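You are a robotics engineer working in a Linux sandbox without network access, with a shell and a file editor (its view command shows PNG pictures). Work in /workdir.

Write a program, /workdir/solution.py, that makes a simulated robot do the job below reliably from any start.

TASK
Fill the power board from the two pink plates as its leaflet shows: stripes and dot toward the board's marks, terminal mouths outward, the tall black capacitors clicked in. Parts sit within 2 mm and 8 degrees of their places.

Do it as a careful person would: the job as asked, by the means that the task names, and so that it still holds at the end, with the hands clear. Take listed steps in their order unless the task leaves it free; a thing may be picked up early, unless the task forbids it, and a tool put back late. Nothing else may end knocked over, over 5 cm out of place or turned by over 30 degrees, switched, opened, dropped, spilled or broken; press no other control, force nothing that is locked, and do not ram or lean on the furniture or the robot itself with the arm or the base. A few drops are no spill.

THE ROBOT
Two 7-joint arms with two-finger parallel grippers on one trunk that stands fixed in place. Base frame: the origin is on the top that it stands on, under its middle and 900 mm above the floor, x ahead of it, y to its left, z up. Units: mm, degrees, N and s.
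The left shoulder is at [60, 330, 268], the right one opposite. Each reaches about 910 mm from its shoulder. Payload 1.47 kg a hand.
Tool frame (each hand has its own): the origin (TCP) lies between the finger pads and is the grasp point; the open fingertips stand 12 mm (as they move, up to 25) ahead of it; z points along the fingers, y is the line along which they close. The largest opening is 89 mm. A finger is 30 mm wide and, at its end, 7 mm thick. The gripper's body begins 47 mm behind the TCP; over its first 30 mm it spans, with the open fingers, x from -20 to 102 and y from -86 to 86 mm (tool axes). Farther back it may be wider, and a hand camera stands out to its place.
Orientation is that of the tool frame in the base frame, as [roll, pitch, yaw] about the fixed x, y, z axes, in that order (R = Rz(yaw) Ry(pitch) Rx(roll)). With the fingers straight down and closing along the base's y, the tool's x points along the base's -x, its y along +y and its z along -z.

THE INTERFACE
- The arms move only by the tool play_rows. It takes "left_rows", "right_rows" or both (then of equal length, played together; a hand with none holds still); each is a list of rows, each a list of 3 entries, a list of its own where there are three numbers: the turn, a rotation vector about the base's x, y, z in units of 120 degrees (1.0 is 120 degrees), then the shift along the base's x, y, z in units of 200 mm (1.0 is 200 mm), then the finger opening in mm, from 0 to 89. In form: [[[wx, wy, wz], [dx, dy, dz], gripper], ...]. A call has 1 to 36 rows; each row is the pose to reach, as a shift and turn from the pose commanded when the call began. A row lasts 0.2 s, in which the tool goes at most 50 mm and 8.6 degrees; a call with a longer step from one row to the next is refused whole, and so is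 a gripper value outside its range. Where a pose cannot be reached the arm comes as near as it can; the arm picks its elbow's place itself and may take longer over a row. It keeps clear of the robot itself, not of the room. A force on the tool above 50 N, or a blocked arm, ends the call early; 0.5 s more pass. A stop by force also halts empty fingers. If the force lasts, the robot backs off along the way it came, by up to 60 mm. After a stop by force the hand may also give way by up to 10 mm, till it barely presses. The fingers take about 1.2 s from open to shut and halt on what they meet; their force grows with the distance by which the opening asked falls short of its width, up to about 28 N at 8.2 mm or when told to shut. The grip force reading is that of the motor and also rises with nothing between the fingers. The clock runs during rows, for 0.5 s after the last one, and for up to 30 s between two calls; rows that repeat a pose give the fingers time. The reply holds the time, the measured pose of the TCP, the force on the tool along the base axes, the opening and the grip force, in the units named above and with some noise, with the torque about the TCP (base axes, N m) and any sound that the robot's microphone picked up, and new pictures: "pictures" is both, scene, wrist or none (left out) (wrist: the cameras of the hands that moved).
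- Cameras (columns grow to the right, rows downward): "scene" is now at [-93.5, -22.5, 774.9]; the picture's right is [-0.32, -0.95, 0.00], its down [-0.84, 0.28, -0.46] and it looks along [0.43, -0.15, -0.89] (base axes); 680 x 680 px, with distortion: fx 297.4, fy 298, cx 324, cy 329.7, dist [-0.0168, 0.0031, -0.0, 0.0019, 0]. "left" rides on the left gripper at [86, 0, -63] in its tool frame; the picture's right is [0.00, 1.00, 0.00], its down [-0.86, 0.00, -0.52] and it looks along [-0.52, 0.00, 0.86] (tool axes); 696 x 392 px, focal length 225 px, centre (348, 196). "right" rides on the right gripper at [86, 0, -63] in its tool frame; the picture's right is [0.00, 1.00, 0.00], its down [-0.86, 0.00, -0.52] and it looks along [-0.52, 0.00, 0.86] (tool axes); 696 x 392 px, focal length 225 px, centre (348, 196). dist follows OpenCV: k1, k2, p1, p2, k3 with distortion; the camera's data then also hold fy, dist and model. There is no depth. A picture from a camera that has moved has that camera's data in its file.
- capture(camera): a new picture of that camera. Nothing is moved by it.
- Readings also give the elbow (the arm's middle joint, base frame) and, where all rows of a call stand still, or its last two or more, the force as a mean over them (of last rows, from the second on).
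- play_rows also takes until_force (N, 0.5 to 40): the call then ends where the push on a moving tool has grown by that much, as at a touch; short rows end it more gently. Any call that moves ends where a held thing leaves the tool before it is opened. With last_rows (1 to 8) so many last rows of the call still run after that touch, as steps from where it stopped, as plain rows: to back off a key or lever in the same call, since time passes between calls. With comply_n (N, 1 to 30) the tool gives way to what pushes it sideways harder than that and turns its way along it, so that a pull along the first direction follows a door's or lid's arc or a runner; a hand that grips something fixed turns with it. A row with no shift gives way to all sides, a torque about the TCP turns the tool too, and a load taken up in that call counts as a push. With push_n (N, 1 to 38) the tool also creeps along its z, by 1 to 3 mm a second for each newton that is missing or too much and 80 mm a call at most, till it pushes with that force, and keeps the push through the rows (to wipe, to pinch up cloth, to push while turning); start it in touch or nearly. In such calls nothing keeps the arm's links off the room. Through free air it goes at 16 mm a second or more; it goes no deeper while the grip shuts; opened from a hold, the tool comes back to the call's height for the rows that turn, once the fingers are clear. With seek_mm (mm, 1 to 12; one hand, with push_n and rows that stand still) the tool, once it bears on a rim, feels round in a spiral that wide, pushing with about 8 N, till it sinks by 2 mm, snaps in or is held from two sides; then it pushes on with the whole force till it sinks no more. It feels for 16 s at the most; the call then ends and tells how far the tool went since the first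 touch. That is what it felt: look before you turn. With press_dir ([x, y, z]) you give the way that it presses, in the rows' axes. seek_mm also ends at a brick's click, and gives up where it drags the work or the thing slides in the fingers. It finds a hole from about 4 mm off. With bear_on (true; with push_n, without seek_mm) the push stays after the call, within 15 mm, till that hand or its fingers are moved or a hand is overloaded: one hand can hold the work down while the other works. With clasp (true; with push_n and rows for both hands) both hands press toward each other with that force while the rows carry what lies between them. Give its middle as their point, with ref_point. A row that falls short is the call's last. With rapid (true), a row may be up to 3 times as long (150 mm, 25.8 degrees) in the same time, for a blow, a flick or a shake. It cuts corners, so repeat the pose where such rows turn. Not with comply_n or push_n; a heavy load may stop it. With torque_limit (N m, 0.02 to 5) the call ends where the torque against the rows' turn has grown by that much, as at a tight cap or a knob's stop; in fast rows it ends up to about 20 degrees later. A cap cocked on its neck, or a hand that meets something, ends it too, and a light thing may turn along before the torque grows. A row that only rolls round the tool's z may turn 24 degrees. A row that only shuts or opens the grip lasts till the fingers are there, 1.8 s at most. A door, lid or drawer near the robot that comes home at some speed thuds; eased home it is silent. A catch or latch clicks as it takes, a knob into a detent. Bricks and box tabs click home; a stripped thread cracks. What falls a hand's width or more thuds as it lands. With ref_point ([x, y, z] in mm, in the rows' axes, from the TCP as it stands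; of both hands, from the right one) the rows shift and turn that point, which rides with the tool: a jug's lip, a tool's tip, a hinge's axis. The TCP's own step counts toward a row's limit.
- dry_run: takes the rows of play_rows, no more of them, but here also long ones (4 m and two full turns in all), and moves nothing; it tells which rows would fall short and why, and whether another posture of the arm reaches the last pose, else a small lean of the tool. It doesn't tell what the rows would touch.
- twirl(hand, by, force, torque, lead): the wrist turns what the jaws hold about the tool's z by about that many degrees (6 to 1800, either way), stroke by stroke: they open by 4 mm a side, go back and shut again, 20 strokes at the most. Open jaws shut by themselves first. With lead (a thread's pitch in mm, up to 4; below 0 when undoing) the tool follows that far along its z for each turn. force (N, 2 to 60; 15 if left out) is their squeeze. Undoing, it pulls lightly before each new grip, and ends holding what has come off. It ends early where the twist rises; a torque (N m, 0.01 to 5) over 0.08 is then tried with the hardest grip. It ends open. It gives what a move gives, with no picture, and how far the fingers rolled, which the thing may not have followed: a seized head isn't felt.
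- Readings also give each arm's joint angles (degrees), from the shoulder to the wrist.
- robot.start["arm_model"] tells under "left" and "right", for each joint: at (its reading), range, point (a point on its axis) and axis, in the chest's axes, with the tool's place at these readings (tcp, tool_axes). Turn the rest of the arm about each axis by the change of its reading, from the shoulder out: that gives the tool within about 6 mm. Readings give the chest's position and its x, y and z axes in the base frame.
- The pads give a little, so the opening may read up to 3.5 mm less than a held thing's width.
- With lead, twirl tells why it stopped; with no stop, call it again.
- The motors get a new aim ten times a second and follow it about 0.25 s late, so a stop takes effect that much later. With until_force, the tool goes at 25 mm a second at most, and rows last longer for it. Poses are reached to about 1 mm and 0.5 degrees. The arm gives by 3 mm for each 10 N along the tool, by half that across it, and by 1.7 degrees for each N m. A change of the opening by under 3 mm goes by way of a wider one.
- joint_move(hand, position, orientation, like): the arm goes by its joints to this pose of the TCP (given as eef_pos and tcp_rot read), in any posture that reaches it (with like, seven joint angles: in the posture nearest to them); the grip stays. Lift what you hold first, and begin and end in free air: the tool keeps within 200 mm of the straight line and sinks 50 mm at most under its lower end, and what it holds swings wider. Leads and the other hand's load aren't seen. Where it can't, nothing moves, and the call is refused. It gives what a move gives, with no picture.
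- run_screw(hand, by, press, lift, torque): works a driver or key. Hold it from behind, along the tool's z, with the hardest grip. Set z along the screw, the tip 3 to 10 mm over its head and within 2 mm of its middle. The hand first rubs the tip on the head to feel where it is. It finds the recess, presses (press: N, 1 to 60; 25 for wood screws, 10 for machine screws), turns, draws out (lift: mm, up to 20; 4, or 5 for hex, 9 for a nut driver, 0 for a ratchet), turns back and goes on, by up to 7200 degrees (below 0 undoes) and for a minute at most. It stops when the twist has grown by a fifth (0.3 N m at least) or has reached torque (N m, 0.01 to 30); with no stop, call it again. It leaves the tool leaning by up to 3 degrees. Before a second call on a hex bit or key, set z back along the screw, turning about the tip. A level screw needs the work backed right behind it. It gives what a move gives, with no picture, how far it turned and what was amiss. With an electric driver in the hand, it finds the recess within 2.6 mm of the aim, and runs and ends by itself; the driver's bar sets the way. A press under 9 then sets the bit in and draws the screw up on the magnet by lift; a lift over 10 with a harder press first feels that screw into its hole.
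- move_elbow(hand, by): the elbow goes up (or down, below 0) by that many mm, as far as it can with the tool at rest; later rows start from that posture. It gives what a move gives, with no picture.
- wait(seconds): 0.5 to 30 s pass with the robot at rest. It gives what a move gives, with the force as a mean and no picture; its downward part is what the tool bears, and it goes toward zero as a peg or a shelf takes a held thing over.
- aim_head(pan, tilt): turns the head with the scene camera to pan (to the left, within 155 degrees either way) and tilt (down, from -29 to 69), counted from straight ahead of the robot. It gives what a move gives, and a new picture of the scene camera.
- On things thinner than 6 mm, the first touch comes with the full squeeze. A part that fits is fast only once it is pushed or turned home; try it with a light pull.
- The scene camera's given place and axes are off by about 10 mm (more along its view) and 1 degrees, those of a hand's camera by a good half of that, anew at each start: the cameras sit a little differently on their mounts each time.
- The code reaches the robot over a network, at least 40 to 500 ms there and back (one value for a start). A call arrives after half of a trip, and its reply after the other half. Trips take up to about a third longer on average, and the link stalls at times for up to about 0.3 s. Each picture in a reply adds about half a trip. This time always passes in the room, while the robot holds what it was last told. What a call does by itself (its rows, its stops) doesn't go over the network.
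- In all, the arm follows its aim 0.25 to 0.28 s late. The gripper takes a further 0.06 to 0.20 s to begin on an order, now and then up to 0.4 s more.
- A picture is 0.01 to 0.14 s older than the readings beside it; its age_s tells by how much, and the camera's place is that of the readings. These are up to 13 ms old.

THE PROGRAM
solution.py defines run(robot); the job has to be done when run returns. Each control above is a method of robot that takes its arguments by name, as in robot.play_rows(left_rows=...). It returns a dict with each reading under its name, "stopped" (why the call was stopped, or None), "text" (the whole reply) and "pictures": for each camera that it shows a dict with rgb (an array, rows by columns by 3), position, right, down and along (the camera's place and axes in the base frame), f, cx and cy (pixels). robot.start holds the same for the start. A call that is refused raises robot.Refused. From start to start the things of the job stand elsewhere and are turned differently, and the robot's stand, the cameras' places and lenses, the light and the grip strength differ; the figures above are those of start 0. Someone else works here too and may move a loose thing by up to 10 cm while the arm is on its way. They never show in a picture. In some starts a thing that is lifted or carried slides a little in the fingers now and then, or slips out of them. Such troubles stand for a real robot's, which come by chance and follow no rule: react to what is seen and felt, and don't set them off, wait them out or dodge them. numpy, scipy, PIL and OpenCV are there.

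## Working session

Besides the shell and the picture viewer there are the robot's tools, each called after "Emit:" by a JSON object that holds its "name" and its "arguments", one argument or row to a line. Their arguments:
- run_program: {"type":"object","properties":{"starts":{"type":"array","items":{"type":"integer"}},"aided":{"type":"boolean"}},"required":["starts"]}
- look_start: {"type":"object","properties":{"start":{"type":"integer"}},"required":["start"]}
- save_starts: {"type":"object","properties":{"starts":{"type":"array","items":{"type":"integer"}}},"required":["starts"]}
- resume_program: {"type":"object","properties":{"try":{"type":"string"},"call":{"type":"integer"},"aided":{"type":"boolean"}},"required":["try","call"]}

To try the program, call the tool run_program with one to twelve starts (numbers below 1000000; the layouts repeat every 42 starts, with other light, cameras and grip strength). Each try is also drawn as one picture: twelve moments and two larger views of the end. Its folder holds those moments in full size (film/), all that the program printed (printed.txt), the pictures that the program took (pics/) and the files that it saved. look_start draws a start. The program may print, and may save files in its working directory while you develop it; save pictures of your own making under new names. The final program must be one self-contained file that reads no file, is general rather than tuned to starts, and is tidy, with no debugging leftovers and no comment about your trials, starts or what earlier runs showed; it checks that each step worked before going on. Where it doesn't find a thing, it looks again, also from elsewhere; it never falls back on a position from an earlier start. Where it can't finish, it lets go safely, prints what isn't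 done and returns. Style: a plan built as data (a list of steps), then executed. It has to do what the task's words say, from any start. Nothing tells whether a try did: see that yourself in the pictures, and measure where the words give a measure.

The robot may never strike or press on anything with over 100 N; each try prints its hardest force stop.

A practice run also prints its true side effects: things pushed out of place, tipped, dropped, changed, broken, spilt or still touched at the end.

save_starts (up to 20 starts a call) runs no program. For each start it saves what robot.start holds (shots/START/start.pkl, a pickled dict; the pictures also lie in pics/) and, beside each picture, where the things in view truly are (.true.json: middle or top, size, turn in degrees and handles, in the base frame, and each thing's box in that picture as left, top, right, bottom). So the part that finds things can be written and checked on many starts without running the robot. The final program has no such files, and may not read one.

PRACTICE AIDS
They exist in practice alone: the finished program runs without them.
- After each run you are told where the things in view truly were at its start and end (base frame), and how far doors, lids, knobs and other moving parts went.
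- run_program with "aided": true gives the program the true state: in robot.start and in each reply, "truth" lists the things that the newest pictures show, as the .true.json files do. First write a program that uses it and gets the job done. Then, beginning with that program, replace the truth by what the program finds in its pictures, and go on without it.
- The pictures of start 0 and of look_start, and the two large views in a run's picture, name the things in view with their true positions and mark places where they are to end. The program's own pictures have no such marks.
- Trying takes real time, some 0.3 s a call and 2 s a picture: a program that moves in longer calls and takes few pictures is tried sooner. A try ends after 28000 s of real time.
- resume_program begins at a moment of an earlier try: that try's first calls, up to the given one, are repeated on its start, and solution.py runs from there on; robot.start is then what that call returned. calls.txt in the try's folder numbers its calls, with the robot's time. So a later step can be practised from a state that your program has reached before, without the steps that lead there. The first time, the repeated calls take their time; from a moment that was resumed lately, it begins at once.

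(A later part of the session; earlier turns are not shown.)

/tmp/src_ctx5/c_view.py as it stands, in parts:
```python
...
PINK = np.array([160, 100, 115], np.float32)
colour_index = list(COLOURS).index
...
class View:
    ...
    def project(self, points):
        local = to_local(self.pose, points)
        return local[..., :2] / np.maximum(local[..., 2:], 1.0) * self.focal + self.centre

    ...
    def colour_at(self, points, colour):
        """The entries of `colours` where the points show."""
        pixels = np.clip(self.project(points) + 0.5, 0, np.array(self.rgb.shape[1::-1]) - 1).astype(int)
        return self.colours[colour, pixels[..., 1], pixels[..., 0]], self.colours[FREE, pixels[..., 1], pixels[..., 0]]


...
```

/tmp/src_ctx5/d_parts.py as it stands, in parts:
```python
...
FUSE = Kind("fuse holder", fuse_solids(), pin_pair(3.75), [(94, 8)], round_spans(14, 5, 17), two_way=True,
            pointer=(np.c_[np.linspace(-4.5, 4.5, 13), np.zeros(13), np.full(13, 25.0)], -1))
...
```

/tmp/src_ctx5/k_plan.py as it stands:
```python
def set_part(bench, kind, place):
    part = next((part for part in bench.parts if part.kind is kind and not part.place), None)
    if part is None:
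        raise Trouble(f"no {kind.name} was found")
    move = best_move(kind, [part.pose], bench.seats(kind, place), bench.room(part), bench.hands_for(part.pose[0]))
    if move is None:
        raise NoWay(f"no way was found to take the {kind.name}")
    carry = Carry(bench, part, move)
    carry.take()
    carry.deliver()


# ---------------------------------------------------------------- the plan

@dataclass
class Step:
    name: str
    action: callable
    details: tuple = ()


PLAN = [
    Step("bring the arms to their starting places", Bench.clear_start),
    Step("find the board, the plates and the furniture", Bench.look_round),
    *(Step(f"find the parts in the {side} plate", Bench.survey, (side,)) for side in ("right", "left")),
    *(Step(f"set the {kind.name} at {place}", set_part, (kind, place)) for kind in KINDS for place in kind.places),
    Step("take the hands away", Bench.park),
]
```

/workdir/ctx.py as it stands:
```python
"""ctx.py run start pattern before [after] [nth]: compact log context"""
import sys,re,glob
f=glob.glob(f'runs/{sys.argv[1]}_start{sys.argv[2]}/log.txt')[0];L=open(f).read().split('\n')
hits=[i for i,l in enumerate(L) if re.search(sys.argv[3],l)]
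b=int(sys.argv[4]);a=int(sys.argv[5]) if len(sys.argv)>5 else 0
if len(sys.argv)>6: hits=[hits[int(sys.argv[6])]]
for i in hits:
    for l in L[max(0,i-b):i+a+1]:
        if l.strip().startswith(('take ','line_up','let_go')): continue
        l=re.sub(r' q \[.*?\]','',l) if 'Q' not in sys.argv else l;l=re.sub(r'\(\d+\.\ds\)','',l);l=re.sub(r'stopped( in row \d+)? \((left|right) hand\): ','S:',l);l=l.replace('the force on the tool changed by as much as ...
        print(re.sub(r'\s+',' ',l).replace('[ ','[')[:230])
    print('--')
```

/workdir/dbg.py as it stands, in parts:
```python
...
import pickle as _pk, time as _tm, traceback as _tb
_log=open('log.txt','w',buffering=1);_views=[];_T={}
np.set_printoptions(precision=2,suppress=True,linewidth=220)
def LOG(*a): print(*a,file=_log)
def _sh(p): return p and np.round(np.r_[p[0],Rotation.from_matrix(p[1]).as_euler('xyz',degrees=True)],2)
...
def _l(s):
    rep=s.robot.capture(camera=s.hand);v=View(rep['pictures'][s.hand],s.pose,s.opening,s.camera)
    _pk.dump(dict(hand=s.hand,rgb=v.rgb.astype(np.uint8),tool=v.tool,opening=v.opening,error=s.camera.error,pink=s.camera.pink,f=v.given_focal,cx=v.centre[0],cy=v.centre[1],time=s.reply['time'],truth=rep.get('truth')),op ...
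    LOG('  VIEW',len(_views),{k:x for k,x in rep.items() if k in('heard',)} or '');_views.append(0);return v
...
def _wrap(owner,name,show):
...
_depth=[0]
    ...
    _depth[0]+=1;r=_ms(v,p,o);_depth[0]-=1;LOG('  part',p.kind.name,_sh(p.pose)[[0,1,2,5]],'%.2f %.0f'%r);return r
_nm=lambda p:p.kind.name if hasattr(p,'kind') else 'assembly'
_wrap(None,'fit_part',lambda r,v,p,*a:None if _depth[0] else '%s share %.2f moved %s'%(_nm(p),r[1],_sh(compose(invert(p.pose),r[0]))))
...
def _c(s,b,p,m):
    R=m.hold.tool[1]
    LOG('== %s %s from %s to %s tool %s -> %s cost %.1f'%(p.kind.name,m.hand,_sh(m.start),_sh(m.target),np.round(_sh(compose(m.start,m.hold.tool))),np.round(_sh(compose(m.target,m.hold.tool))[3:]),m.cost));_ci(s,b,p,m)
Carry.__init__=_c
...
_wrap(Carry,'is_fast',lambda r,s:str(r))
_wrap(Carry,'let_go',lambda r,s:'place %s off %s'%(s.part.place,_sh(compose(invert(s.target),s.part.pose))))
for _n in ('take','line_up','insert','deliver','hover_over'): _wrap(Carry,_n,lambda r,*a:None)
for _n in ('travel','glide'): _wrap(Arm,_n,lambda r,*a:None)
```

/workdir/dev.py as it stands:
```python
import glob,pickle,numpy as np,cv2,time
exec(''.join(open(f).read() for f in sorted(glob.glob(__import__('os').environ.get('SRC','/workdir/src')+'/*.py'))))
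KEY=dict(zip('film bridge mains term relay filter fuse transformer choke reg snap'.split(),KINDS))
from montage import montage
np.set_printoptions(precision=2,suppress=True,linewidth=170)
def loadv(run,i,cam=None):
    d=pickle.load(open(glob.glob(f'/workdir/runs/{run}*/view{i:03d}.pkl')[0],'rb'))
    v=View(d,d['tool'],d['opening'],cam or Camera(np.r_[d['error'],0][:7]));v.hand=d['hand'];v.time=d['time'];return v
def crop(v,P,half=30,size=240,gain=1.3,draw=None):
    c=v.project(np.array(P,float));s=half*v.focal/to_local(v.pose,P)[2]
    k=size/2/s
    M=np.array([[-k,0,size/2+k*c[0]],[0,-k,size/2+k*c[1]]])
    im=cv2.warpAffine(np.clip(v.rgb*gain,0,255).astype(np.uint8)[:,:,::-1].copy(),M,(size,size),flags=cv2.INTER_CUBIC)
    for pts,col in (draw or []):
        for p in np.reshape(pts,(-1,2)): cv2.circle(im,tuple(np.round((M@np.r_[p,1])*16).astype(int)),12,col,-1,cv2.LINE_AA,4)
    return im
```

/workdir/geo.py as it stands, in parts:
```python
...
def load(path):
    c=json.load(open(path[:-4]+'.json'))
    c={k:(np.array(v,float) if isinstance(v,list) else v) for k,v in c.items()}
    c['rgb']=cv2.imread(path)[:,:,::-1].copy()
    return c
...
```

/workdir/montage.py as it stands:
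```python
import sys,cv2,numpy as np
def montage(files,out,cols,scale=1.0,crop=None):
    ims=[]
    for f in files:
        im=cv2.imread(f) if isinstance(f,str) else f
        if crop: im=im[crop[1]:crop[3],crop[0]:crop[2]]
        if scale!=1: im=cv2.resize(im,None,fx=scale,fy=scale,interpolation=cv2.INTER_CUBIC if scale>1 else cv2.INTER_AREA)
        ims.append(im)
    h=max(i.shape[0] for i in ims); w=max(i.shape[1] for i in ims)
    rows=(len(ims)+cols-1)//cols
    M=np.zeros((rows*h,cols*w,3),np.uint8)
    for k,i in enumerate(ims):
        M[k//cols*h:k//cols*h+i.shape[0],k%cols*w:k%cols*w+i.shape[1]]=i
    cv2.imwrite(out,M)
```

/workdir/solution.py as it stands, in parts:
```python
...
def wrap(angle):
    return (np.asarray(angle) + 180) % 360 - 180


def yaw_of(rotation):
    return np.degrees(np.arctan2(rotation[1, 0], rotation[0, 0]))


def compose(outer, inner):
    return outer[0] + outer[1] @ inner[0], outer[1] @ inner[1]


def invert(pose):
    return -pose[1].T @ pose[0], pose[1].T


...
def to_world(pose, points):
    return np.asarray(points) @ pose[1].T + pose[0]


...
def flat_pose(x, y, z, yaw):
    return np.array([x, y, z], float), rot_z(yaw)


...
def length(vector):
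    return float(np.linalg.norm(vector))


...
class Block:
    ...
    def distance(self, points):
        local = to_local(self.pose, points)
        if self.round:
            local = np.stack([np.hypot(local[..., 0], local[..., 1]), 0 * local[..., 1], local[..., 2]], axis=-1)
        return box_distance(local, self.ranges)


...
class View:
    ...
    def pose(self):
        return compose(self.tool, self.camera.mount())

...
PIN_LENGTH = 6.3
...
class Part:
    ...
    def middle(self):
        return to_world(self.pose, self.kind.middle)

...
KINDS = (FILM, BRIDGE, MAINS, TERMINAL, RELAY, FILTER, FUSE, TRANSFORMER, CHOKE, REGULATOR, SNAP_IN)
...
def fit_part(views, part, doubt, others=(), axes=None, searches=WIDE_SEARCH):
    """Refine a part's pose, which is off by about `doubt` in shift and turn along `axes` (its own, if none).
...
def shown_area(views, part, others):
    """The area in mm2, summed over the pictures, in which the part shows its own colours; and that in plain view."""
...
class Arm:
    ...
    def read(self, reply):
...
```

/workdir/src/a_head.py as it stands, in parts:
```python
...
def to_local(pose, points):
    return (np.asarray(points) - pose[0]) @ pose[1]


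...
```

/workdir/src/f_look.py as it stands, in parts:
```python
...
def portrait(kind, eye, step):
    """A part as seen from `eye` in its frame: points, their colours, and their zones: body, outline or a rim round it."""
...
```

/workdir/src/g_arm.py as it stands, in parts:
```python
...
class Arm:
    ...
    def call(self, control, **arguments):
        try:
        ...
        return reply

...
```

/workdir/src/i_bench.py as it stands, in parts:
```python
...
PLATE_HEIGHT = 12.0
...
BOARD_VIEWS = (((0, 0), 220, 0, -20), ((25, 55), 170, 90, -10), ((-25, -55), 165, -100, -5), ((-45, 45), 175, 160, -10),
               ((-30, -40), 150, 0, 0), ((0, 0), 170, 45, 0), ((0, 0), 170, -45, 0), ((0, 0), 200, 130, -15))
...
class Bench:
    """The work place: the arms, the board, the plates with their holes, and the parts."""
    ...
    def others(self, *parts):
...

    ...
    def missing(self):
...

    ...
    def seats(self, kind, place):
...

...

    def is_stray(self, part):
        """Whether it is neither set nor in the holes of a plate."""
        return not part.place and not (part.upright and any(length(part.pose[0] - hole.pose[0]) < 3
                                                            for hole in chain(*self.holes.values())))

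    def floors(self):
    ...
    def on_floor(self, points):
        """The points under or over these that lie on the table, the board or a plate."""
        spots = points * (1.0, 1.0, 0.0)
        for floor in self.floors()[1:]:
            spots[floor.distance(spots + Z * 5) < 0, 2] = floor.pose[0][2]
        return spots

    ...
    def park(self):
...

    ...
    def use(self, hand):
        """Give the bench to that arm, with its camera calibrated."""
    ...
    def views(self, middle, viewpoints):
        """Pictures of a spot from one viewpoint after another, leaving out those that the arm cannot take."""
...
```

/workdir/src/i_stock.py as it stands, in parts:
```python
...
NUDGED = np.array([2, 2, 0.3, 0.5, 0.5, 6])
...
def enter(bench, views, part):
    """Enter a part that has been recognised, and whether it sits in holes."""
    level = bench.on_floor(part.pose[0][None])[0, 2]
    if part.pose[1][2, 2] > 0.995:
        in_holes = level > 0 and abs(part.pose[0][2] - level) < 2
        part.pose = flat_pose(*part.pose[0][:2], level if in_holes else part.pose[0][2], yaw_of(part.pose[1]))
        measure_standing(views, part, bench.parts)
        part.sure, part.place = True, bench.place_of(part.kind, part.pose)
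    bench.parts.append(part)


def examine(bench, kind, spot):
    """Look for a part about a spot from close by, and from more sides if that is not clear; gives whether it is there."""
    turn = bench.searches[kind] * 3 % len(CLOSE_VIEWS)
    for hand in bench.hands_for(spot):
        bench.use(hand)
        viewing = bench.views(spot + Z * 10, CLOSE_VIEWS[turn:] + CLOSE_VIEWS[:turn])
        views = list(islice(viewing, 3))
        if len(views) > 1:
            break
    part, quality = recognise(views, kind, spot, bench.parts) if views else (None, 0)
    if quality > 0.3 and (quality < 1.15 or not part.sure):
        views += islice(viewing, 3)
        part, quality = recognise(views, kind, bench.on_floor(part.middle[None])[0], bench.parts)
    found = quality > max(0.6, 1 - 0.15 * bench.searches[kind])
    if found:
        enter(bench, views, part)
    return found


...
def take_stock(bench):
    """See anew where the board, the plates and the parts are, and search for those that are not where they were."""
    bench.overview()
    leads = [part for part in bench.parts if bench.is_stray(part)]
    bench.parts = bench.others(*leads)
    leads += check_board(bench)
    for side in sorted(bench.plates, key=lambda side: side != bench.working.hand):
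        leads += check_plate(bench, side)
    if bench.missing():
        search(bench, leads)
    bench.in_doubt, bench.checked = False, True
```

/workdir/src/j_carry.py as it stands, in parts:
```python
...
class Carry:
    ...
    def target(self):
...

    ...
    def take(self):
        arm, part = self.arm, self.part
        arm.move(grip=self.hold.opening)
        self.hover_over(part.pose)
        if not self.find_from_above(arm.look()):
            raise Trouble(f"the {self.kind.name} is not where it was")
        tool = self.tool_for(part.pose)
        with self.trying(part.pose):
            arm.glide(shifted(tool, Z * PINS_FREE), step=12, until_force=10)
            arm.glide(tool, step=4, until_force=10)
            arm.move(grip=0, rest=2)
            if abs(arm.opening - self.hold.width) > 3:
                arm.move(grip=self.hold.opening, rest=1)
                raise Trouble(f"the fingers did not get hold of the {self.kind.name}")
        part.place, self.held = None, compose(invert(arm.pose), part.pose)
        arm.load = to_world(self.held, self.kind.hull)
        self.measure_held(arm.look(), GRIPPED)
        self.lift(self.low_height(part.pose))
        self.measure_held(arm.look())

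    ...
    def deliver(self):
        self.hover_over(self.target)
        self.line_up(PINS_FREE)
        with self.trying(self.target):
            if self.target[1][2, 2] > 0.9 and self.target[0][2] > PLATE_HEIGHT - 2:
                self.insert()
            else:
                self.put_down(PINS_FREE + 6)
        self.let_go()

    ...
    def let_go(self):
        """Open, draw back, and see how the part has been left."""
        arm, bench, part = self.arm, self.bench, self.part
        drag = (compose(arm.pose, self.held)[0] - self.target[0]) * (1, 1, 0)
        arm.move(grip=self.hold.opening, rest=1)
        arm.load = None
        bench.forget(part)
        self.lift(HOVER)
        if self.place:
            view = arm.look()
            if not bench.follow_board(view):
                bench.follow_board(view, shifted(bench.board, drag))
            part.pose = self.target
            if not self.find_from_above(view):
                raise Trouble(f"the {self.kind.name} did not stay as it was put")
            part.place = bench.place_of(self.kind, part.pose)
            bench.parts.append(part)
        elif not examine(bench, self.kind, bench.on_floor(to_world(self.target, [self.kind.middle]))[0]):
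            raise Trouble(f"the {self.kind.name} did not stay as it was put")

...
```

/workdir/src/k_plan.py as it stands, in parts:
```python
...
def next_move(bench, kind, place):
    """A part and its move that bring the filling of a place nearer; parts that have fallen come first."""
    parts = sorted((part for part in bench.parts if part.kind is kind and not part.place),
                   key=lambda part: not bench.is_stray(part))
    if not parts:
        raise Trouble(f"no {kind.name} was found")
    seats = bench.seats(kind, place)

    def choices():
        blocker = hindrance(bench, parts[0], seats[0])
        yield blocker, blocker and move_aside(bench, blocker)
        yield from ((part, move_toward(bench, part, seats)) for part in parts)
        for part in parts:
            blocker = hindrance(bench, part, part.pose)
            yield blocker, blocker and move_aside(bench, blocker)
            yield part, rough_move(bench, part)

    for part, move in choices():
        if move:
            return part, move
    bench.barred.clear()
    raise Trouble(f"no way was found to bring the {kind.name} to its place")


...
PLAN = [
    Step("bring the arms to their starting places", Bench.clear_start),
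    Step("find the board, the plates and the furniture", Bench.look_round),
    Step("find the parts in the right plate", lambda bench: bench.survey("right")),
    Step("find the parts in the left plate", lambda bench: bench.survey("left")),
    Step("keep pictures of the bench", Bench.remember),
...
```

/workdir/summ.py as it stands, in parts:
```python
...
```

View /workdir/v/a.png

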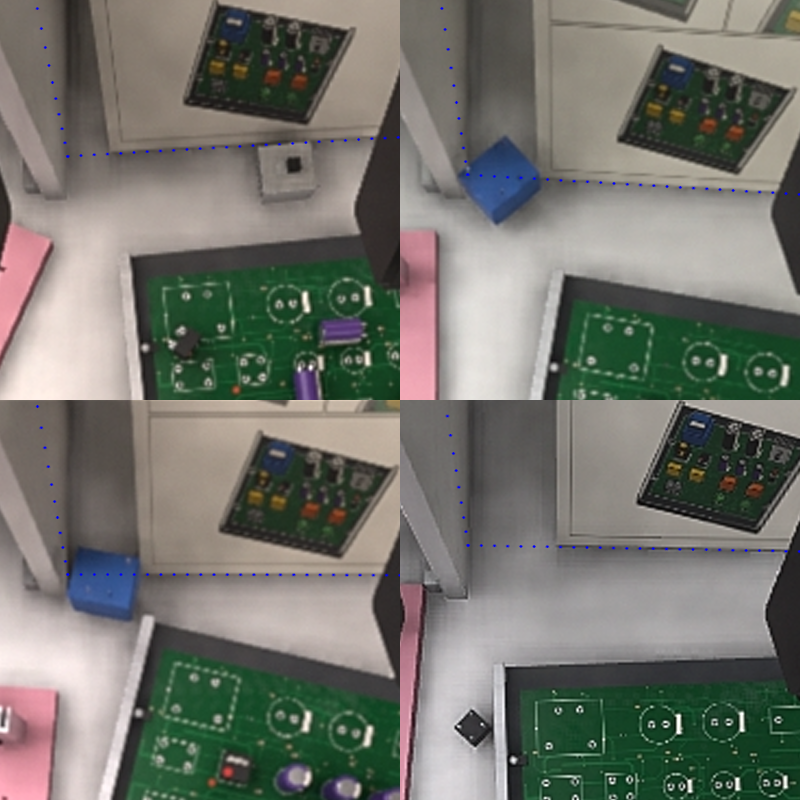

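```bash
cd /workdir && export OMP_NUM_THREADS=1 OPENBLAS_NUM_THREADS=1 && python - <<'E'
def sub(f,a,b,n=1):
    s=open(f).read();assert s.count(a)>=1,(f,a);open(f,'w').write(s.replace(a,b) if n==0 else s.replace(a,b,n))
f='src/j_carry.py'
sub(f,'''            if abs(arm.opening - self.hold.width) > 3:
''','''            if self.hold.rough and arm.opening > self.hold.width / 3:
                self.hold = replace(self.hold, width=arm.opening)
            if abs(arm.opening - self.hold.width) > 3:
''')
sub(f,'''if self.target[1][2, 2] > 0.9 and self.target[0][2] > PLATE_HEIGHT - 2:''','''if self.bench.is_in_holes(self.target):''')
f='src/i_bench.py'
sub(f,'''    def is_stray(self, part):
        """Whether it is neither set nor in the holes of a plate."""
        return not part.place and not (part.upright and any(length(part.pose[0] - hole.pose[0]) < 3
                                                            for hole in chain(*self.holes.values())))
''','''    def is_in_holes(self, pose):
        """Whether a part with that pose stands flat on the board or a plate, its pins sunk."""
        level = self.on_floor(pose[0])[2]
        return level > 0 and abs(pose[0][2] - level) < 2 and pose[1][2, 2] > 0.995
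''')
sub(f,'''            spots[floor.distance(spots + Z * 5) < 0, 2] = floor.pose[0][2]''','''            spots[..., 2] = np.where(floor.distance(spots + Z * 5) < 0, floor.pose[0][2], spots[..., 2])''')
sub('src/k_plan.py','key=lambda part: not bench.is_stray(part))','key=lambda part: bench.is_in_holes(part.pose))')
f='src/i_stock.py'
sub(f,'if bench.is_stray(part)]','if not bench.is_in_holes(part.pose)]')
sub(f,'''    level = bench.on_floor(part.pose[0][None])[0, 2]
    if part.pose[1][2, 2] > 0.995:
        in_holes = level > 0 and abs(part.pose[0][2] - level) < 2
        part.pose = flat_pose(*part.pose[0][:2], level if in_holes else part.pose[0][2], yaw_of(part.pose[1]))
''','''    if part.pose[1][2, 2] > 0.995:
        origin = bench.on_floor(part.pose[0]) if bench.is_in_holes(part.pose) else part.pose[0]
        part.pose = flat_pose(*origin, yaw_of(part.pose[1]))
''')
sub(f,'bench.on_floor(part.middle[None])[0]','bench.on_floor(part.middle)',0)
sub(f,'max(0.6, 1 - 0.15 * bench.searches[kind])','max(0.6, 0.9 - 0.12 * bench.searches[kind])')
sub('src/j_carry.py','bench.on_floor(to_world(self.target, [self.kind.middle]))[0]','bench.on_floor(to_world(self.target, self.kind.middle))')

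f='dbg.py'
sub(f,'''rep=s.robot.capture(camera=s.hand);v=''','''rep=s.call('capture',camera=s.hand);_TR.append(rep.get('truth') or []);v=''')
sub(f,"_views=[];","_views=[];_TR=[];")
sub(f,"_nm=lambda","""_rc=recognise
def recognise(v,k,s,o):
    _depth[0]+=1;r=_rc(v,k,s,o);_depth[0]-=1;LOG('  recognise',k.name,len(v),np.round(s),'q %.2f'%r[1],r[0] and (np.round(r[0].middle,1),'up',r[0].pose[1][2],r[0].sure),[(t['centre'],t['tilt']) for t in _TR[-1] if _same(k,t) and length(np.array(t['centre'][:2])-s[:2])<40]);return r
def _same(kind,t):
    return kind.name.split()[0].split('-')[0] in t['name'] and kind.name.split()[-1] in t['name']
_it=is_there
def is_there(v,p,o):
    _depth[0]+=1;p0=p.pose;pose,share=fit_part(v,p,NUDGED,o,np.eye(3));m,pl=shown_area(v,Part(p.kind,pose),o);r=_it(v,p,o);_depth[0]-=1
    LOG('  is_there',p.kind.name,r,'share %.2f colour %.2f'%(share,m/max(pl,1)),_sh(compose(invert(p0),pose)),p.place and _sh(compose(invert(_B[0].seats(p.kind,p.place)[0]),pose))[[0,1,5]]);return r
_B=[];_bi=Bench.__init__
def _b(s,r): _bi(s,r);_B.append(s)
Bench.__init__=_b
_nm=lambda""")
s=open(f).read()
s=s.replace("""_wrap(Carry,'let_go',lambda r,s:'place %s off %s'%(s.part.place,_sh(compose(invert(s.target),s.part.pose))))""","""_wrap(Carry,'let_go',lambda r,s:'place %s off %s'%(s.part.place,_sh(compose(invert(s.target),s.part.pose))))
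_wrap(Carry,'find_from_above',lambda r,s,v:'%s colour %.2f'%(r,np.divide(*shown_area([v],s.part,s.bench.others(s.part)))))
_wrap(Carry,'give_up',lambda r,s:'done')
_wrap(None,'next_move',lambda r,*a:'')
_wrap(None,'examine',lambda r,b,k,s:'%s %s'%(k.name,r))
_wrap(None,'search',lambda r,b,l:'missing %s'%[k.name for k in b.missing()])
_wrap(None,'find_table',lambda r,*a:str(r[0]))
_wrap(None,'find_leaflet',lambda r,*a:str(_sh(r)))
for _n in ('check_board','check_plate'): _wrap(None,_n,lambda r,*a:'lost %s'%[p.kind.name for p in r])
def _step(st):
    f=st.action
    def g(b): LOG('####',st.name);return f(b)
    st.action=g
for _s in PLAN: _step(_s)
_run=run
def run(robot):
    t=_tm.process_time();_run(robot);b=_B[0];bad=[];worst=[0,0]
    if 'truth' in robot.start and b.board:
        b.use('right');n=len(_TR);list(islice(b.views(b.board[0],BOARD_VIEWS+tuple(((x,y),130,0,-25) for x in (-50,50) for y in (-70,70)))  ,0,None,2));b.park()
        T=[t for tr in _TR[n:] for t in tr];pal=[t for t in T if 'pallet' in t['name']][-1];B=flat_pose(*pal['centre'][:2],19,pal['yaw'])
        for k in KINDS:
            for pl in k.places:
                c=to_world(b.board,np.r_[pl,0]+k.middle-Z*PIN_LENGTH/2);m=[t for t in T if _same(k,t) and length(t['centre']-c)<8]
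                if not m: bad.append(k.name[:6]+' unseen');continue
                t=m[-1];dy=wrap(t['yaw']-yaw_of(b.board[1]));dy=wrap(2*dy)/2 if k.two_way else dy;e=length(t['centre']-c);worst=np.maximum(worst,[e,abs(dy)])
                if e>2 or abs(dy)>5 or t['tilt']>2: bad.append('%s %.1f %.0f t%s'%(k.name[:6],e,dy,t['tilt']))
    print('views',len(_views),'worst',np.round(worst,1),bad,'cpu %.0f'%(_tm.process_time()-t))""")
s=s.replace("m.hand,_sh(m.start)","m.hand+' ROUGH'*m.hold.rough,_sh(m.start)")
open(f,'w').write(s)
E
python build.py dbg.py && python -c "
import ast;ast.parse(open('solution.py').read())" && python -m pyflakes solution.py 2>/dev/null | head
```

```text
(no output)
```

Emit:
{"name": "run_program", "arguments": {
  "starts": [168,169],
  "aided": true
}}

```text
start 168: the program crashed; ended at 1923 s after 896 calls; force stops 0; side effects: none; picture: runs/018_start168/film.png
truly, at the start (base frame, mm): solder pallet middle [307.0, -216.0, 12.0], turned -102.0 degrees; potted transformer middle [266.0, 110.0, 25.0], turned 20.0 degrees; finned regulator middle [289.0, 42.0, 27.0], turned -70.0 degrees; ring choke middle [215.0, 92.0, 24.0], turned -70.0 degrees; bridge rectifier middle [240.0, 24.0, 14.0], turned 20.0 degrees; film capacitor middle [172.0, 76.0, 18.0], turned -70.0 degrees; film capacitor middle [197.0, 8.0, 18.0], turned 20.0 degrees; mains terminal middle [142.0, 25.0, 18.0], turned -70.0 degrees; filter capacitor middle [318.0, -422.0, 21.0], turned -85.0 degrees; filter capacitor middle [322.0, -470.0, 21.0], turned 95.0 degrees; filter capacitor middle [326.0, -518.0, 21.0], turned -175.0 degrees; upright fuse holder middle [232.0, -525.0, 21.0], turned 5.0 degrees; output relay middle [271.0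, -436.0, 19.0], turned 95.0 degrees; output relay middle [277.0, -505.0, 19.0], turned -85.0 degrees; output terminal middle [225.0, -429.0, 18.0], turned -85.0 degrees; output terminal middle [228.0, -477.0, 18.0], turned 95.0 degrees
truly, at the end (base frame, mm): solder pallet middle [305.0, -214.0, 12.0], turned -101.0 degrees; potted transformer middle [371.0, -149.0, 32.0], turned -101.0 degrees; finned regulator middle [338.0, -304.0, 35.0], turned -100.0 degrees; ring choke middle [329.0, -134.0, 31.0], turned 79.0 degrees; bridge rectifier middle [321.0, -175.0, 21.0], turned -101.0 degrees; film capacitor middle [294.0, -126.0, 25.0], turned -101.0 degrees; film capacitor middle [285.0, -170.0, 25.0], turned -101.0 degrees; mains terminal middle [256.0, -133.0, 25.0], turned -101.0 degrees; filter capacitor middle [301.0, -277.0, 28.0], turned -99.0 degrees; filter capacitor middle [314.0, -212.0, 28.0], turned -101.0 degrees; filter capacitor middle [307.0, -244.0, 28.0], turned -102.0 degrees; upright fuse holder middle [295.0, -308.0, 29.0], turned 80.0 degrees; output relay middle [263.0, -284.0, 26.0], turned -101.0 degrees; output relay middle [274.0, -231.0, 26.0], turned -101.0 degrees; output terminal middle [238.0, -223.0, 25.0], turned -101.0 degrees; output terminal middle [228.0, -277.0, 25.0], turned -101.0 degrees
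Trouble in 'set the fuse holder at (94, 8)': no fuse holder was found
Trouble in 'set the fuse holder at (94, 8)': no fuse holder was found
The board is filled.
Traceback (most recent call last):
  File "solution.py", line 2382, in run
    print('views',len(_views),'worst',np.round(worst,1),bad,'cpu %.0f'%(_tm.process_time()-t))
                                                                        ~~~~~~~~~~~~~~~~~~^~
TypeError: unsupported operand type(s) for -: 'float' and 'dict'

start 169: the program crashed; ended at 2028 s after 916 calls; force stops 0; side effects: none; picture: runs/018_start169/film.png
truly, at the start (base frame, mm): solder pallet middle [324.0, -206.0, 12.0], turned -98.0 degrees; potted transformer middle [329.0, 116.0, 25.0], turned 8.0 degrees; finned regulator middle [337.0, 45.0, 27.0], turned -82.0 degrees; ring choke middle [276.0, 109.0, 24.0], turned -82.0 degrees; bridge rectifier middle [286.0, 37.0, 14.0], turned 8.0 degrees; film capacitor middle [230.0, 102.0, 18.0], turned -82.0 degrees; film capacitor middle [240.0, 31.0, 18.0], turned 8.0 degrees; mains terminal middle [190.0, 58.0, 18.0], turned -82.0 degrees; filter capacitor middle [298.0, -397.0, 21.0], turned -85.0 degrees; filter capacitor middle [302.0, -445.0, 21.0], turned 95.0 degrees; upright fuse holder middle [213.0, -501.0, 21.0], turned 5.0 degrees; output relay middle [251.0, -411.0, 19.0], turned 95.0 degrees; output relay middle [257.0, -481.0, 19.0], turned -85.0 degrees; output terminal middle [205.0, -405.0, 18.0], turned -85.0 degrees; output terminal middle [209.0, -453.0, 18.0], turned 95.0 degrees; snap-in capacitor middle [349.0, -400.0, 28.0], turned 95.0 degrees
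truly, at the end (base frame, mm): solder pallet middle [324.0, -207.0, 12.0], turned -98.0 degrees; potted transformer middle [386.0, -139.0, 32.0], turned -99.0 degrees; finned regulator middle [361.0, -296.0, 35.0], turned -98.0 degrees; ring choke middle [344.0, -125.0, 31.0], turned 81.0 degrees; bridge rectifier middle [338.0, -167.0, 21.0], turned -98.0 degrees; film capacitor middle [308.0, -120.0, 25.0], turned 82.0 degrees; film capacitor middle [302.0, -163.0, 25.0], turned 81.0 degrees; mains terminal middle [271.0, -129.0, 25.0], turned -98.0 degrees; filter capacitor middle [322.0, -270.0, 28.0], turned -97.0 degrees; filter capacitor middle [328.0, -237.0, 28.0], turned -99.0 degrees; filter capacitor middle [333.0, -204.0, 28.0], turned -98.0 degrees; upright fuse holder middle [318.0, -302.0, 29.0], turned 82.0 degrees; output relay middle [285.0, -278.0, 26.0], turned -98.0 degrees; output relay middle [293.0, -225.0, 26.0], turned -98.0 degrees; output terminal middle [258.0, -220.0, 25.0], turned -98.0 degrees; output terminal middle [249.0, -273.0, 25.0], turned -98.0 degrees
Trouble in 'set the fuse holder at (94, 8)': no fuse holder was found
Trouble in 'set the fuse holder at (94, 8)': no fuse holder was found
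Trouble in 'set the fuse holder at (94, 8)': no fuse holder was found
The board is filled.
Traceback (most recent call last):
  File "solution.py", line 2382, in run
    print('views',len(_views),'worst',np.round(worst,1),bad,'cpu %.0f'%(_tm.process_time()-t))
                                                                        ~~~~~~~~~~~~~~~~~~^~
TypeError: unsupported operand type(s) for -: 'float' and 'dict'
```

```bash
cd /workdir && sed -i "s/    t=_tm.process_time();_run(robot)/    t0=_tm.process_time();_run(robot)/; s/'cpu %.0f'%(_tm.process_time()-t))/'cpu %.0f'%(_tm.process_time()-t0))/" dbg.py && grep -v '^    \.\|VIEW\|fit_part\|measure_held\|follow_board\|find_from\|push_in\|let_go\|next_move\|^==\|#### set' runs/018_start168/log.txt | sed 's/  */ /g' | cut -c1-190 | head -90
```

```text
#### bring the arms to their starting places
#### find the board, the plates and the furniture
 patches [[310.0, -212.0, 78.0]] (0.0s)
 patches [[303.0, -465.0, 5.0], [212.0, 57.0, 21.0]] (0.0s)
 find_table [ -51.5 -581.5 0. ] (0.0s)
 find_leaflet [ 468.5 -301.5 0. 0. 0. 4.5] (0.0s)
 spot_board [ 305.25 -215.78 23.55 -101.74] (0.9s)
 spot_board [ 307.31 -218.22 23.44 -101.7 ] (0.5s)
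 spot_board [ 307.02 -213.33 23.33 -101.76] (0.8s)
 spot_board [ 309.35 -216.35 24.01 -101.71] (0.8s)
 spot_board [ 303.72 -215.86 23.18 -101.7 ] (0.5s)
 calibrate [ 306.89 -215.89 19. 0. 0. -102.06] 0.12 [ 0.95 -0.62 4.75 -0.35 -0.3 0.28 0.15] [40, 28, 28, 36, 35] (0.0s)
 find_table [ -47. -580.5 0. ] (0.0s)
 find_leaflet [ 467.33 -300.5 0. 0. 0. 4.33] (0.0s)
#### find the parts in the right plate
 find_parts 10 (5.1s)
 part filter capacitor [ 322.05 -469.66 12. 96.56] 0.93 237
 part output relay [ 276.84 -505.28 12. -85.34] 0.96 147
 part snap-in capacitor [ 373.35 -485.79 12. 4.46] 0.91 504
 part output terminal [ 224.68 -429.22 12.01 -84.24] 0.95 128
 part filter capacitor [ 325.82 -517.43 12. -174.93] 0.96 124
 part fuse holder [ 232.16 -524.82 12. -174.89] 0.90 inf
 part snap-in capacitor [ 368.79 -425.86 11.99 95.28] 0.87 493
 part output relay [ 271.29 -435.38 12. 95.18] 0.94 128
 part output terminal [ 228.43 -476.96 12.01 94.46] 0.95 156
 part filter capacitor [ 318.3 -421.63 12. -83.74] 0.94 170
#### find the parts in the left plate
 spot_board [ 302.54 -218.15 11.89 -102.52] (0.6s)
 spot_board [ 307.58 -218.06 11.26 -102.7 ] (0.7s)
 spot_board [ 306.45 -213.92 11.32 -102.69] (0.5s)
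 spot_board [ 309.41 -215.85 11.72 -102.66] (0.5s)
 spot_board [ 306.51 -217.39 10.94 -102.63] (0.7s)
 calibrate [ 306.94 -215.83 19. 0. 0. -101.9 ] 0.15 [-0.36 3.68 -6.27 -0.46 0.61 -0.56 0.16] [42, 29, 29, 40, 36] (0.0s)
 find_parts 7 (2.1s)
 part film capacitor [172.3 76.02 12. -69.53] 0.89 inf
 part film capacitor [196.73 8.49 12. 20.54] 0.97 inf
 part bridge rectifier [239.91 24.14 12. 19.95] 0.90 188
 part mains terminal [142.07 24.85 12. -69.84] 0.98 141
 part transformer [266.07 110.02 12.01 20.21] 0.84 1059
 part ring choke [215.5 91.64 12. 109.81] 0.88 inf
 part regulator [290.5 42.52 11.98 -70.09] 0.84 632
#### keep pictures of the bench
!! travel NoWay the left arm has no free way
!! travel NoWay the left arm has no free way
#### check the filled board
 patches [[309.0, -210.0, 79.0]] (0.0s)
 patches [[303.0, -462.0, 4.0], [216.0, 52.0, 20.0]] (0.0s)
 is_there film capacitor True share 0.91 colour 0.57 [-0.02 -0.5 0.22 0.03 -0. -0.28] [-0.48 -0.26 0.5 ]
 is_there film capacitor True share 0.91 colour 0.71 [-0.15 -0.15 0.23 0.64 -0.12 1.21] [0.06 0.13 0.28]
 is_there bridge rectifier True share 0.90 colour 0.76 [ 0.22 -0.27 0.19 -0.18 -0.63 -1.42] [ 0.27 -0.22 -0.99]
 is_there mains terminal True share 0.87 colour 0.62 [-0.19 -0.24 -0.08 0.06 -0.3 1.17] [-0.28 -0.47 -0.11]
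 is_there output terminal True share 0.88 colour 0.65 [ 0.05 -0.09 0.27 0.38 0.03 -0.66] [-0.34 0.04 0.02]
 is_there output terminal True share 0.93 colour 0.62 [-0.05 0.03 0.28 -0.02 0.23 -0.79] [ 0.2 0.01 -1.07]
 is_there output relay True share 0.93 colour 0.65 [-0.33 -0.1 0.22 0.74 0.17 0. ] [ 0.11 0.24 -0.05]
 is_there output relay True share 0.94 colour 0.62 [-0.07 0.47 0.16 0.57 0.45 -0.88] [0.01 0.12 0.09]
 is_there filter capacitor True share 0.87 colour 0.61 [-0.1 -0.36 0.39 -0.03 0.27 0.11] [-0.11 0. 0.31]
 is_there filter capacitor True share 0.88 colour 0.56 [-0.4 -0.04 0.26 -0.04 0.53 -0.95] [-0.66 -0.35 -1.29]
 is_there filter capacitor True share 0.87 colour 0.55 [ 0.15 -0.11 0.29 -0.1 0.2 1.37] [ 0.03 -0.03 3.11]
 is_there fuse holder False share 0.87 colour 0.42 [ 0.07 -0.48 0.2 -0.1 0.29 -0.36] [-0.21 -0.49 1.16]
 is_there transformer True share 0.82 colour 0.75 [ 1.13 -0.73 0.91 -0.83 -1.63 -0.36] [ 0.8 -1.17 0.43]
 is_there ring choke True share 0.90 colour 0.69 [-0.39 -0.08 0.33 -0.06 0.07 0.81] [-0.05 -0.22 0.39]
 is_there regulator False share 0.81 colour 0.23 [-0.4 -0.83 -0.15 -0.86 0.3 -0.04] [-0.77 -0.39 0.18]
 is_there snap-in capacitor True share 0.86 colour 0.52 [-0.21 -0.84 0.45 -0.92 0.23 0.82] [-0.44 -1.21 1.45]
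 is_there snap-in capacitor False share 0.84 colour 0.42 [-0.77 -0.86 0.38 -0.66 0.33 2.64] [-0.75 -1.02 2.5 ]
 check_board lost ['fuse holder', 'transformer', 'regulator', 'snap-in capacitor'] (10.7s)
 check_plate lost [] (0.0s)
 check_plate lost [] (0.0s)
 recognise fuse holder 3 [ 355. -262. 19.] q -0.11 (array([ 342.6, -253.3, 18.7]), 'up', array([ 0.02, 0.01, -1. ]), np.False_) []
 examine fuse holder False (3.6s)
 recognise fuse holder 3 [ 295. -306. 19.] q 0.79 (array([ 294.6, -307.9, 31.6]), 'up', array([-0., -0., 1.]), np.True_) [([295.0, -308.0, 29.0], 0)]
 recognise fuse holder 6 [ 295. -308. 19.] q 0.69 (array([ 294.6, -307.9, 31.7]), 'up', array([ 0.01, -0. , 1. ]), np.True_) [([295.0, -308.0, 29.0], 0)]
 examine fuse holder False (9.6s)
 recognise fuse holder 3 [ 331. -322. 19.] q 0.44 (array([ 336.8, -318.6, 31.2]), 'up', array([-0.05, -0.19, -0.98]), np.False_) [([295.0, -308.0, 29.0], 0)]
 recognise fuse holder 6 [ 337. -319. 19.] q 0.48 (array([ 323.2, -337. , 15.3]), 'up', array([-0.21, -0.87, -0.45]), np.False_) []
 examine fuse holder False (8.6s)
 recognise fuse holder 3 [ 347. -318. 19.] q 0.59 (array([ 336.7, -318.1, 38.7]), 'up', array([-0. , -0.11, -0.99]), np.False_) []
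 recognise fuse holder 6 [ 337. -318. 19.] q 0.12 (array([ 322.5, -333.8, 20.8]), 'up', array([-0.21, -0.33, -0.92]), np.False_) []
 examine fuse holder False (8.5s)
!! travel NoWay the left arm has no free way
!! travel NoWay the left arm has no free way
 recognise transformer 3 [ 371. -146. 19.] q 1.31 (array([ 370.7, -149.1, 35.3]), 'up', array([-0., -0., 1.]), np.True_) [([371.0, -149.0, 32.0], 0)]
 part transformer [ 370.78 -149.16 18.89 -100.11] 0.75 1192
 examine transformer True (19.1s)
 recognise regulator 3 [ 343. -298. 19.] q 1.48 (array([ 338.8, -303.9, 37.7]), 'up', array([0., 0., 1.]), np.True_) [([339.0, -304.0, 35.0], 0)]
 part regulator [ 340.75 -304.31 18.91 -101.22] 0.87 525
 examine regulator True (12.5s)
 recognise snap-in capacitor 3 [ 355. -258. 19.] q 1.32 (array([ 350. , -253.6, 38.9]), 'up', array([ 0.01, -0. , 1. ]), np.True_) []
 part snap-in capacitor [ 350.06 -253.51 18.88 -100.41] 0.86 109
 examine snap-in capacitor True (5.3s)
 search missing ['fuse holder'] (76.0s)
```

```bash
cd /workdir && export OMP_NUM_THREADS=1 OPENBLAS_NUM_THREADS=1 && python summ.py 018 | cut -c1-900; for s in 168 169; do python ctx.py 018 $s '#### (keep|check the f|set the film.*84)' 1 0 | cut -c1-70|grep -v '^--'| tr '\n' ' '; echo; done; python ctx.py 018 168 '#### keep' 0 14; grep -h is_there runs/018_start169/log.txt | head -17 | cut -c1-60; ls -la --time-style=full-iso runs/018_start168/view0{00,50,99}.pkl runs/018_start168/view1{20,99}.pkl runs/018_start169/view000.pkl | cut -c30-
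```

```text
018_start168 film l in1.1 SET(-0.5 0.2 1) # set the fil | film l in0.8 SET(0.2 0.3 -1) # set the bri | bridg l in0.3 SET(0.0 0.0 0) # set the mai | mains l in0.3 SET(-0.1 -0.2 -1) # set the out | outpu r in1.1 SET(-0.4 0.1 1) # set the out | outpu r in0.7 SET(0.2 -0.0 -0) # set the out | outpu r in0.4 SET(0.4 0.3 -0) # set the out | outpu r in0.6 SET(0.1 -0.3 1) # set the fil | filte r seek in0.6 SET(-0.0 0.4 0) # set the fil | filte r in0.3 SET(-0.2 -0.3 -0) # set the fil | filte r in0.7 SET(-0.1 0.1 2) # set the fus | fuse r in0.0 SET(-0.3 -0.0 2) # set the tra | trans l seek in0.1 SET(-0.3 -0.5 1) # set the rin | ring l in0.7 SET(0.3 -0.1 -0) # set the reg | regul l seek in0.1 SET(-0.4 0.4 0) # set the sna | snap- r in0.3 SET(-0.2 -0.4 1) # set the sna | snap- r in0.0 SET(0.0 -0.2 -0) # check the f # set the fus !no fuse holder was found # take stock  # set the fus !no fuse holder was
018_start169 film l in1.1 SET(0.3 -0.2 0) # set the fil | film l in0.6 SET(0.1 -0.5 1) # set the bri | bridg l in0.3 SET(0.2 -0.1 1) # set the mai | mains l in0.8 SET(0.3 -0.1 1) # set the out | outpu r in0.4 SET(0.0 0.3 -0) # set the out | outpu r in0.2 SET(-0.6 -0.4 1) # set the out | outpu r in0.4 SET(0.6 0.2 -0) # set the out | outpu r seek in0.3 SET(0.3 0.1 0) # set the fil | filte r in0.5 SET(-0.4 0.3 1) # set the fil | filte r in0.6 SET(-0.4 0.2 -1) # set the fil | filte r seek in0.0 SET(0.0 -0.2 0) # set the fus | fuse r in0.5 SET(0.2 -0.0 -0) # set the tra | trans l in1.0 SET(-0.7 -0.3 -1) # set the rin | ring l in0.4 SET(0.2 -0.4 -0) # set the reg | regul l seek in-0.0 SET(0.3 -0.1 -0) # set the sna | snap- r in-0.2 SET(-0.5 -0.3 1) # set the sna | snap- r seek in0.2 SET(0.1 -0.0 0) # check the f # set the fus !no fuse holder was found # take stock  # set the fus !no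 fuse holde
 part regulator [290.5 42.52 11.98 -70.09] 0.84 632 #### keep pictures of the bench !! travel NoWay the left arm has no free way #### set the film capacitor at (-84, -28) #### check the filled board #### check the filled board 
 part regulator [339.21 45.22 12. -81.9 ] 0.86 819 #### keep pictures of the bench !! travel NoWay the left arm has no free way #### set the film capacitor at (-84, -28) #### check the filled board 
#### keep pictures of the bench
 . l 124.2 [317.9 -130.2 255.3] F [-0.6 -0.3 -0.2] g 89.0 0.1 
 VIEW 18 
!! travel NoWay the left arm has no free way
 . l 126.4 [317.5 49.9 255.4] F [-0.3 -1. -0.3] g 89.0 0.0 
 VIEW 19 
 . l 131.9 [289.9 -93.4 250.8] F [0.5 0. -1.1] g 89.0 0.1 
!! travel NoWay the left arm has no free way
#### set the film capacitor at (-84, -28)
 next_move 
== film capacitor left from [172.3 76.02 12. -0.01 -0. -69.53] to [296.85 -127.86 19. 0. 0. -101.9 ] tool [172. 76. 40. 180. -0. -70.] -> [-180. 0. -102.] cost 0.9
 . l 134.2 [289.8 -93.3 250.8] F [-0.4 0.5 0.5] g 18.6 0.0 
 . l 136.9 [172.2 76.1 100.5] F [0.7 -0.7 0.4] g 18.6 0.0 
 VIEW 20 
 fit_part film capacitor share 1.00 moved [0.13 -0.13 -0. -0. 0. -1.13] 
--
  is_there film capacitor True share 0.84 colour 0.62 [-0.55
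  is_there film capacitor True share 0.79 colour 0.75 [-0.17
  is_there bridge rectifier True share 0.83 colour 0.76 [-0.
  is_there mains terminal True share 0.87 colour 0.67 [-0.35
  is_there output terminal True share 0.88 colour 0.69 [-0.1
  is_there output terminal True share 0.82 colour 0.63 [ 0.2
  is_there output relay True share 0.87 colour 0.69 [-0.81  
  is_there output relay True share 0.85 colour 0.65 [-0.23  
  is_there filter capacitor True share 0.83 colour 0.61 [-0.
  is_there filter capacitor True share 0.81 colour 0.58 [-0.
  is_there filter capacitor True share 0.87 colour 0.55 [-0.
  is_there fuse holder False share 0.84 colour 0.40 [ 0.18 -
  is_there transformer True share 0.81 colour 0.83 [ 1.3  -0
  is_there ring choke True share 0.88 colour 0.76 [-0.37 -0.
  is_there regulator False share 0.75 colour 0.25 [-0.08 -0.
  is_there snap-in capacitor True share 0.81 colour 0.53 [ 0
  is_there snap-in capacitor False share 0.77 colour 0.43 [-
83 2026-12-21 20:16:24.204467225 +0000 runs/018_start168/view000.pkl
85 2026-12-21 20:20:41.439055326 +0000 runs/018_start168/view050.pkl
82 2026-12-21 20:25:38.234007423 +0000 runs/018_start168/view099.pkl
83 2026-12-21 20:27:51.363208415 +0000 runs/018_start168/view120.pkl
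83 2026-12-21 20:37:41.016279138 +0000 runs/018_start168/view199.pkl
83 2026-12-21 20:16:24.636524821 +0000 runs/018_start169/view000.pkl
```

```bash
cd /workdir && export OMP_NUM_THREADS=1 OPENBLAS_NUM_THREADS=1 && grep -n 'VIEW\|check the f\|recognise fuse' runs/018_start168/log.txt | grep -A16 'check the f' | head -24 | tr '\n' ' ' | sed 's/  */ /g' | cut -c1-700; cat >> dev.py <<'E'
def lv(run,i):
    v=loadv(run,i);v.camera.pink=pickle.load(open(glob.glob(f'/workdir/runs/{run}*/view{i:03d}.pkl')[0],'rb'))['pink'];return v
def traits(v,P):
    v.colours;logs=np.log(v.rgb*(PINK/v.camera.pink)+15);T=np.dstack([logs[...,0]-logs[...,1],logs[...,2]-logs[...,1],logs.mean(2)])
    p=np.round(v.project(P)).astype(int);return T[p[:,1].clip(0,391),p[:,0].clip(0,695)]
E
python - <<'E'
from dev import *
import re
L=open('runs/018_start168/log.txt').read().split('\n')
i=next(i for i,l in enumerate(L) if 'recognise fuse holder 6 [ 295' in l);ids=[int(l.split()[1]) for l in L[:i] if 'VIEW' in l][-6:]
V=[lv('018_start168',k) for k in ids];p=Part(FUSE,flat_pose(294.6,-307.9,19,80))
cv2.imwrite('v/a.png',np.hstack([crop(v,p.middle,25,160) for v in V]))
for v in V:
    P,c,z=portrait(FUSE,to_local(p.pose,v.pose[0]),1.0);P=to_world(p.pose,P);T=traits(v,P);print(v.camera.pink,end=' ')
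    for n in ('black','brown'):
        m=(z==BODY)&(c==colour_index(n));print(n,np.percentile(T[m],[25,50,75],axis=0).T.round(2).tolist(),'%.2f'%v.colour_at(P[m],c[m])[0].mean(),end=' ')
    print('rim %.2f'%v.colour_at(P[z==RIM],c[z==RIM])[0].mean())
E
```

```text
822:#### check the filled board 825: VIEW 122 829: VIEW 123 831: VIEW 124 835: VIEW 125 837: VIEW 126 839: VIEW 127 869: VIEW 128 871: VIEW 129 877: VIEW 130 879: VIEW 131 881: VIEW 132 882: recognise fuse holder 3 [ 355. -262. 19.] q -0.11 (array([ 342.6, -253.3, 18.7]), 'up', array([ 0.02, 0.01, -1. ]), np.False_) [] 885: VIEW 133 888: VIEW 134 890: VIEW 135 891: recognise fuse holder 3 [ 295. -306. 19.] q 0.79 (array([ 294.6, -307.9, 31.6]), 'up', array([-0., -0., 1.]), np.True_) [([295.0, -308.0, 29.0], 0)] -- 1375:#### check the filled board 1379: VIEW 248 1383: VIEW 249 1385: VIEW 250 1389: VIEW 251 1391: VIEW 252 
[126.  81.  89.] black [[0.02, 0.17, 0.4], [-0.2, -0.15, -0.1], [3.66, 3.75, 3.92]] 0.35 brown [[0.41, 0.45, 0.49], [-0.25, -0.22, -0.19], [4.41, 4.45, 4.48]] 0.93 rim 0.00
[131.  85.  94.] black [[-0.09, 0.01, 0.07], [-0.12, -0.06, -0.04], [2.96, 3.06, 3.29]] 0.49 brown [[0.4, 0.43, 0.48], [-0.2, -0.18, -0.15], [3.56, 4.38, 4.42]] 0.57 rim 0.00
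[140.  91.  99.] black [[-0.04, -0.02, 0.02], [-0.09, -0.04, -0.02], [3.12, 3.23, 3.36]] 0.53 brown [[0.39, 0.43, 0.47], [-0.27, -0.18, -0.15], [3.84, 4.47, 4.52]] 0.62 rim 0.02
[127.  82.  91.] black [[-0.04, 0.01, 0.08], [-0.06, -0.04, 0.01], [3.04, 3.17, 3.32]] 0.65 brown [[0.33, 0.37, 0.46], [-0.2, -0.09, -0.08], [3.78, 4.6, 4.65]] 0.45 rim 0.01
[135.  87.  96.] black [[-0.08, -0.04, 0.01], [-0.13, -0.07, -0.03], [3.08, 3.16, 3.34]] 0.34 brown [[0.42, 0.49, 0.54], [-0.34, -0.29, -0.22], [3.83, 4.14, 4.21]] 0.62 rim 0.04
[141.  90.  99.] black [[-0.07, -0.04, 0.01], [-0.11, -0.04, -0.03], [3.05, 3.13, 3.33]] 0.42 brown [[0.37, 0.43, 0.46], [-0.25, -0.19, -0.16], [3.72, 4.43, 4.5]] 0.58 rim 0.00
```

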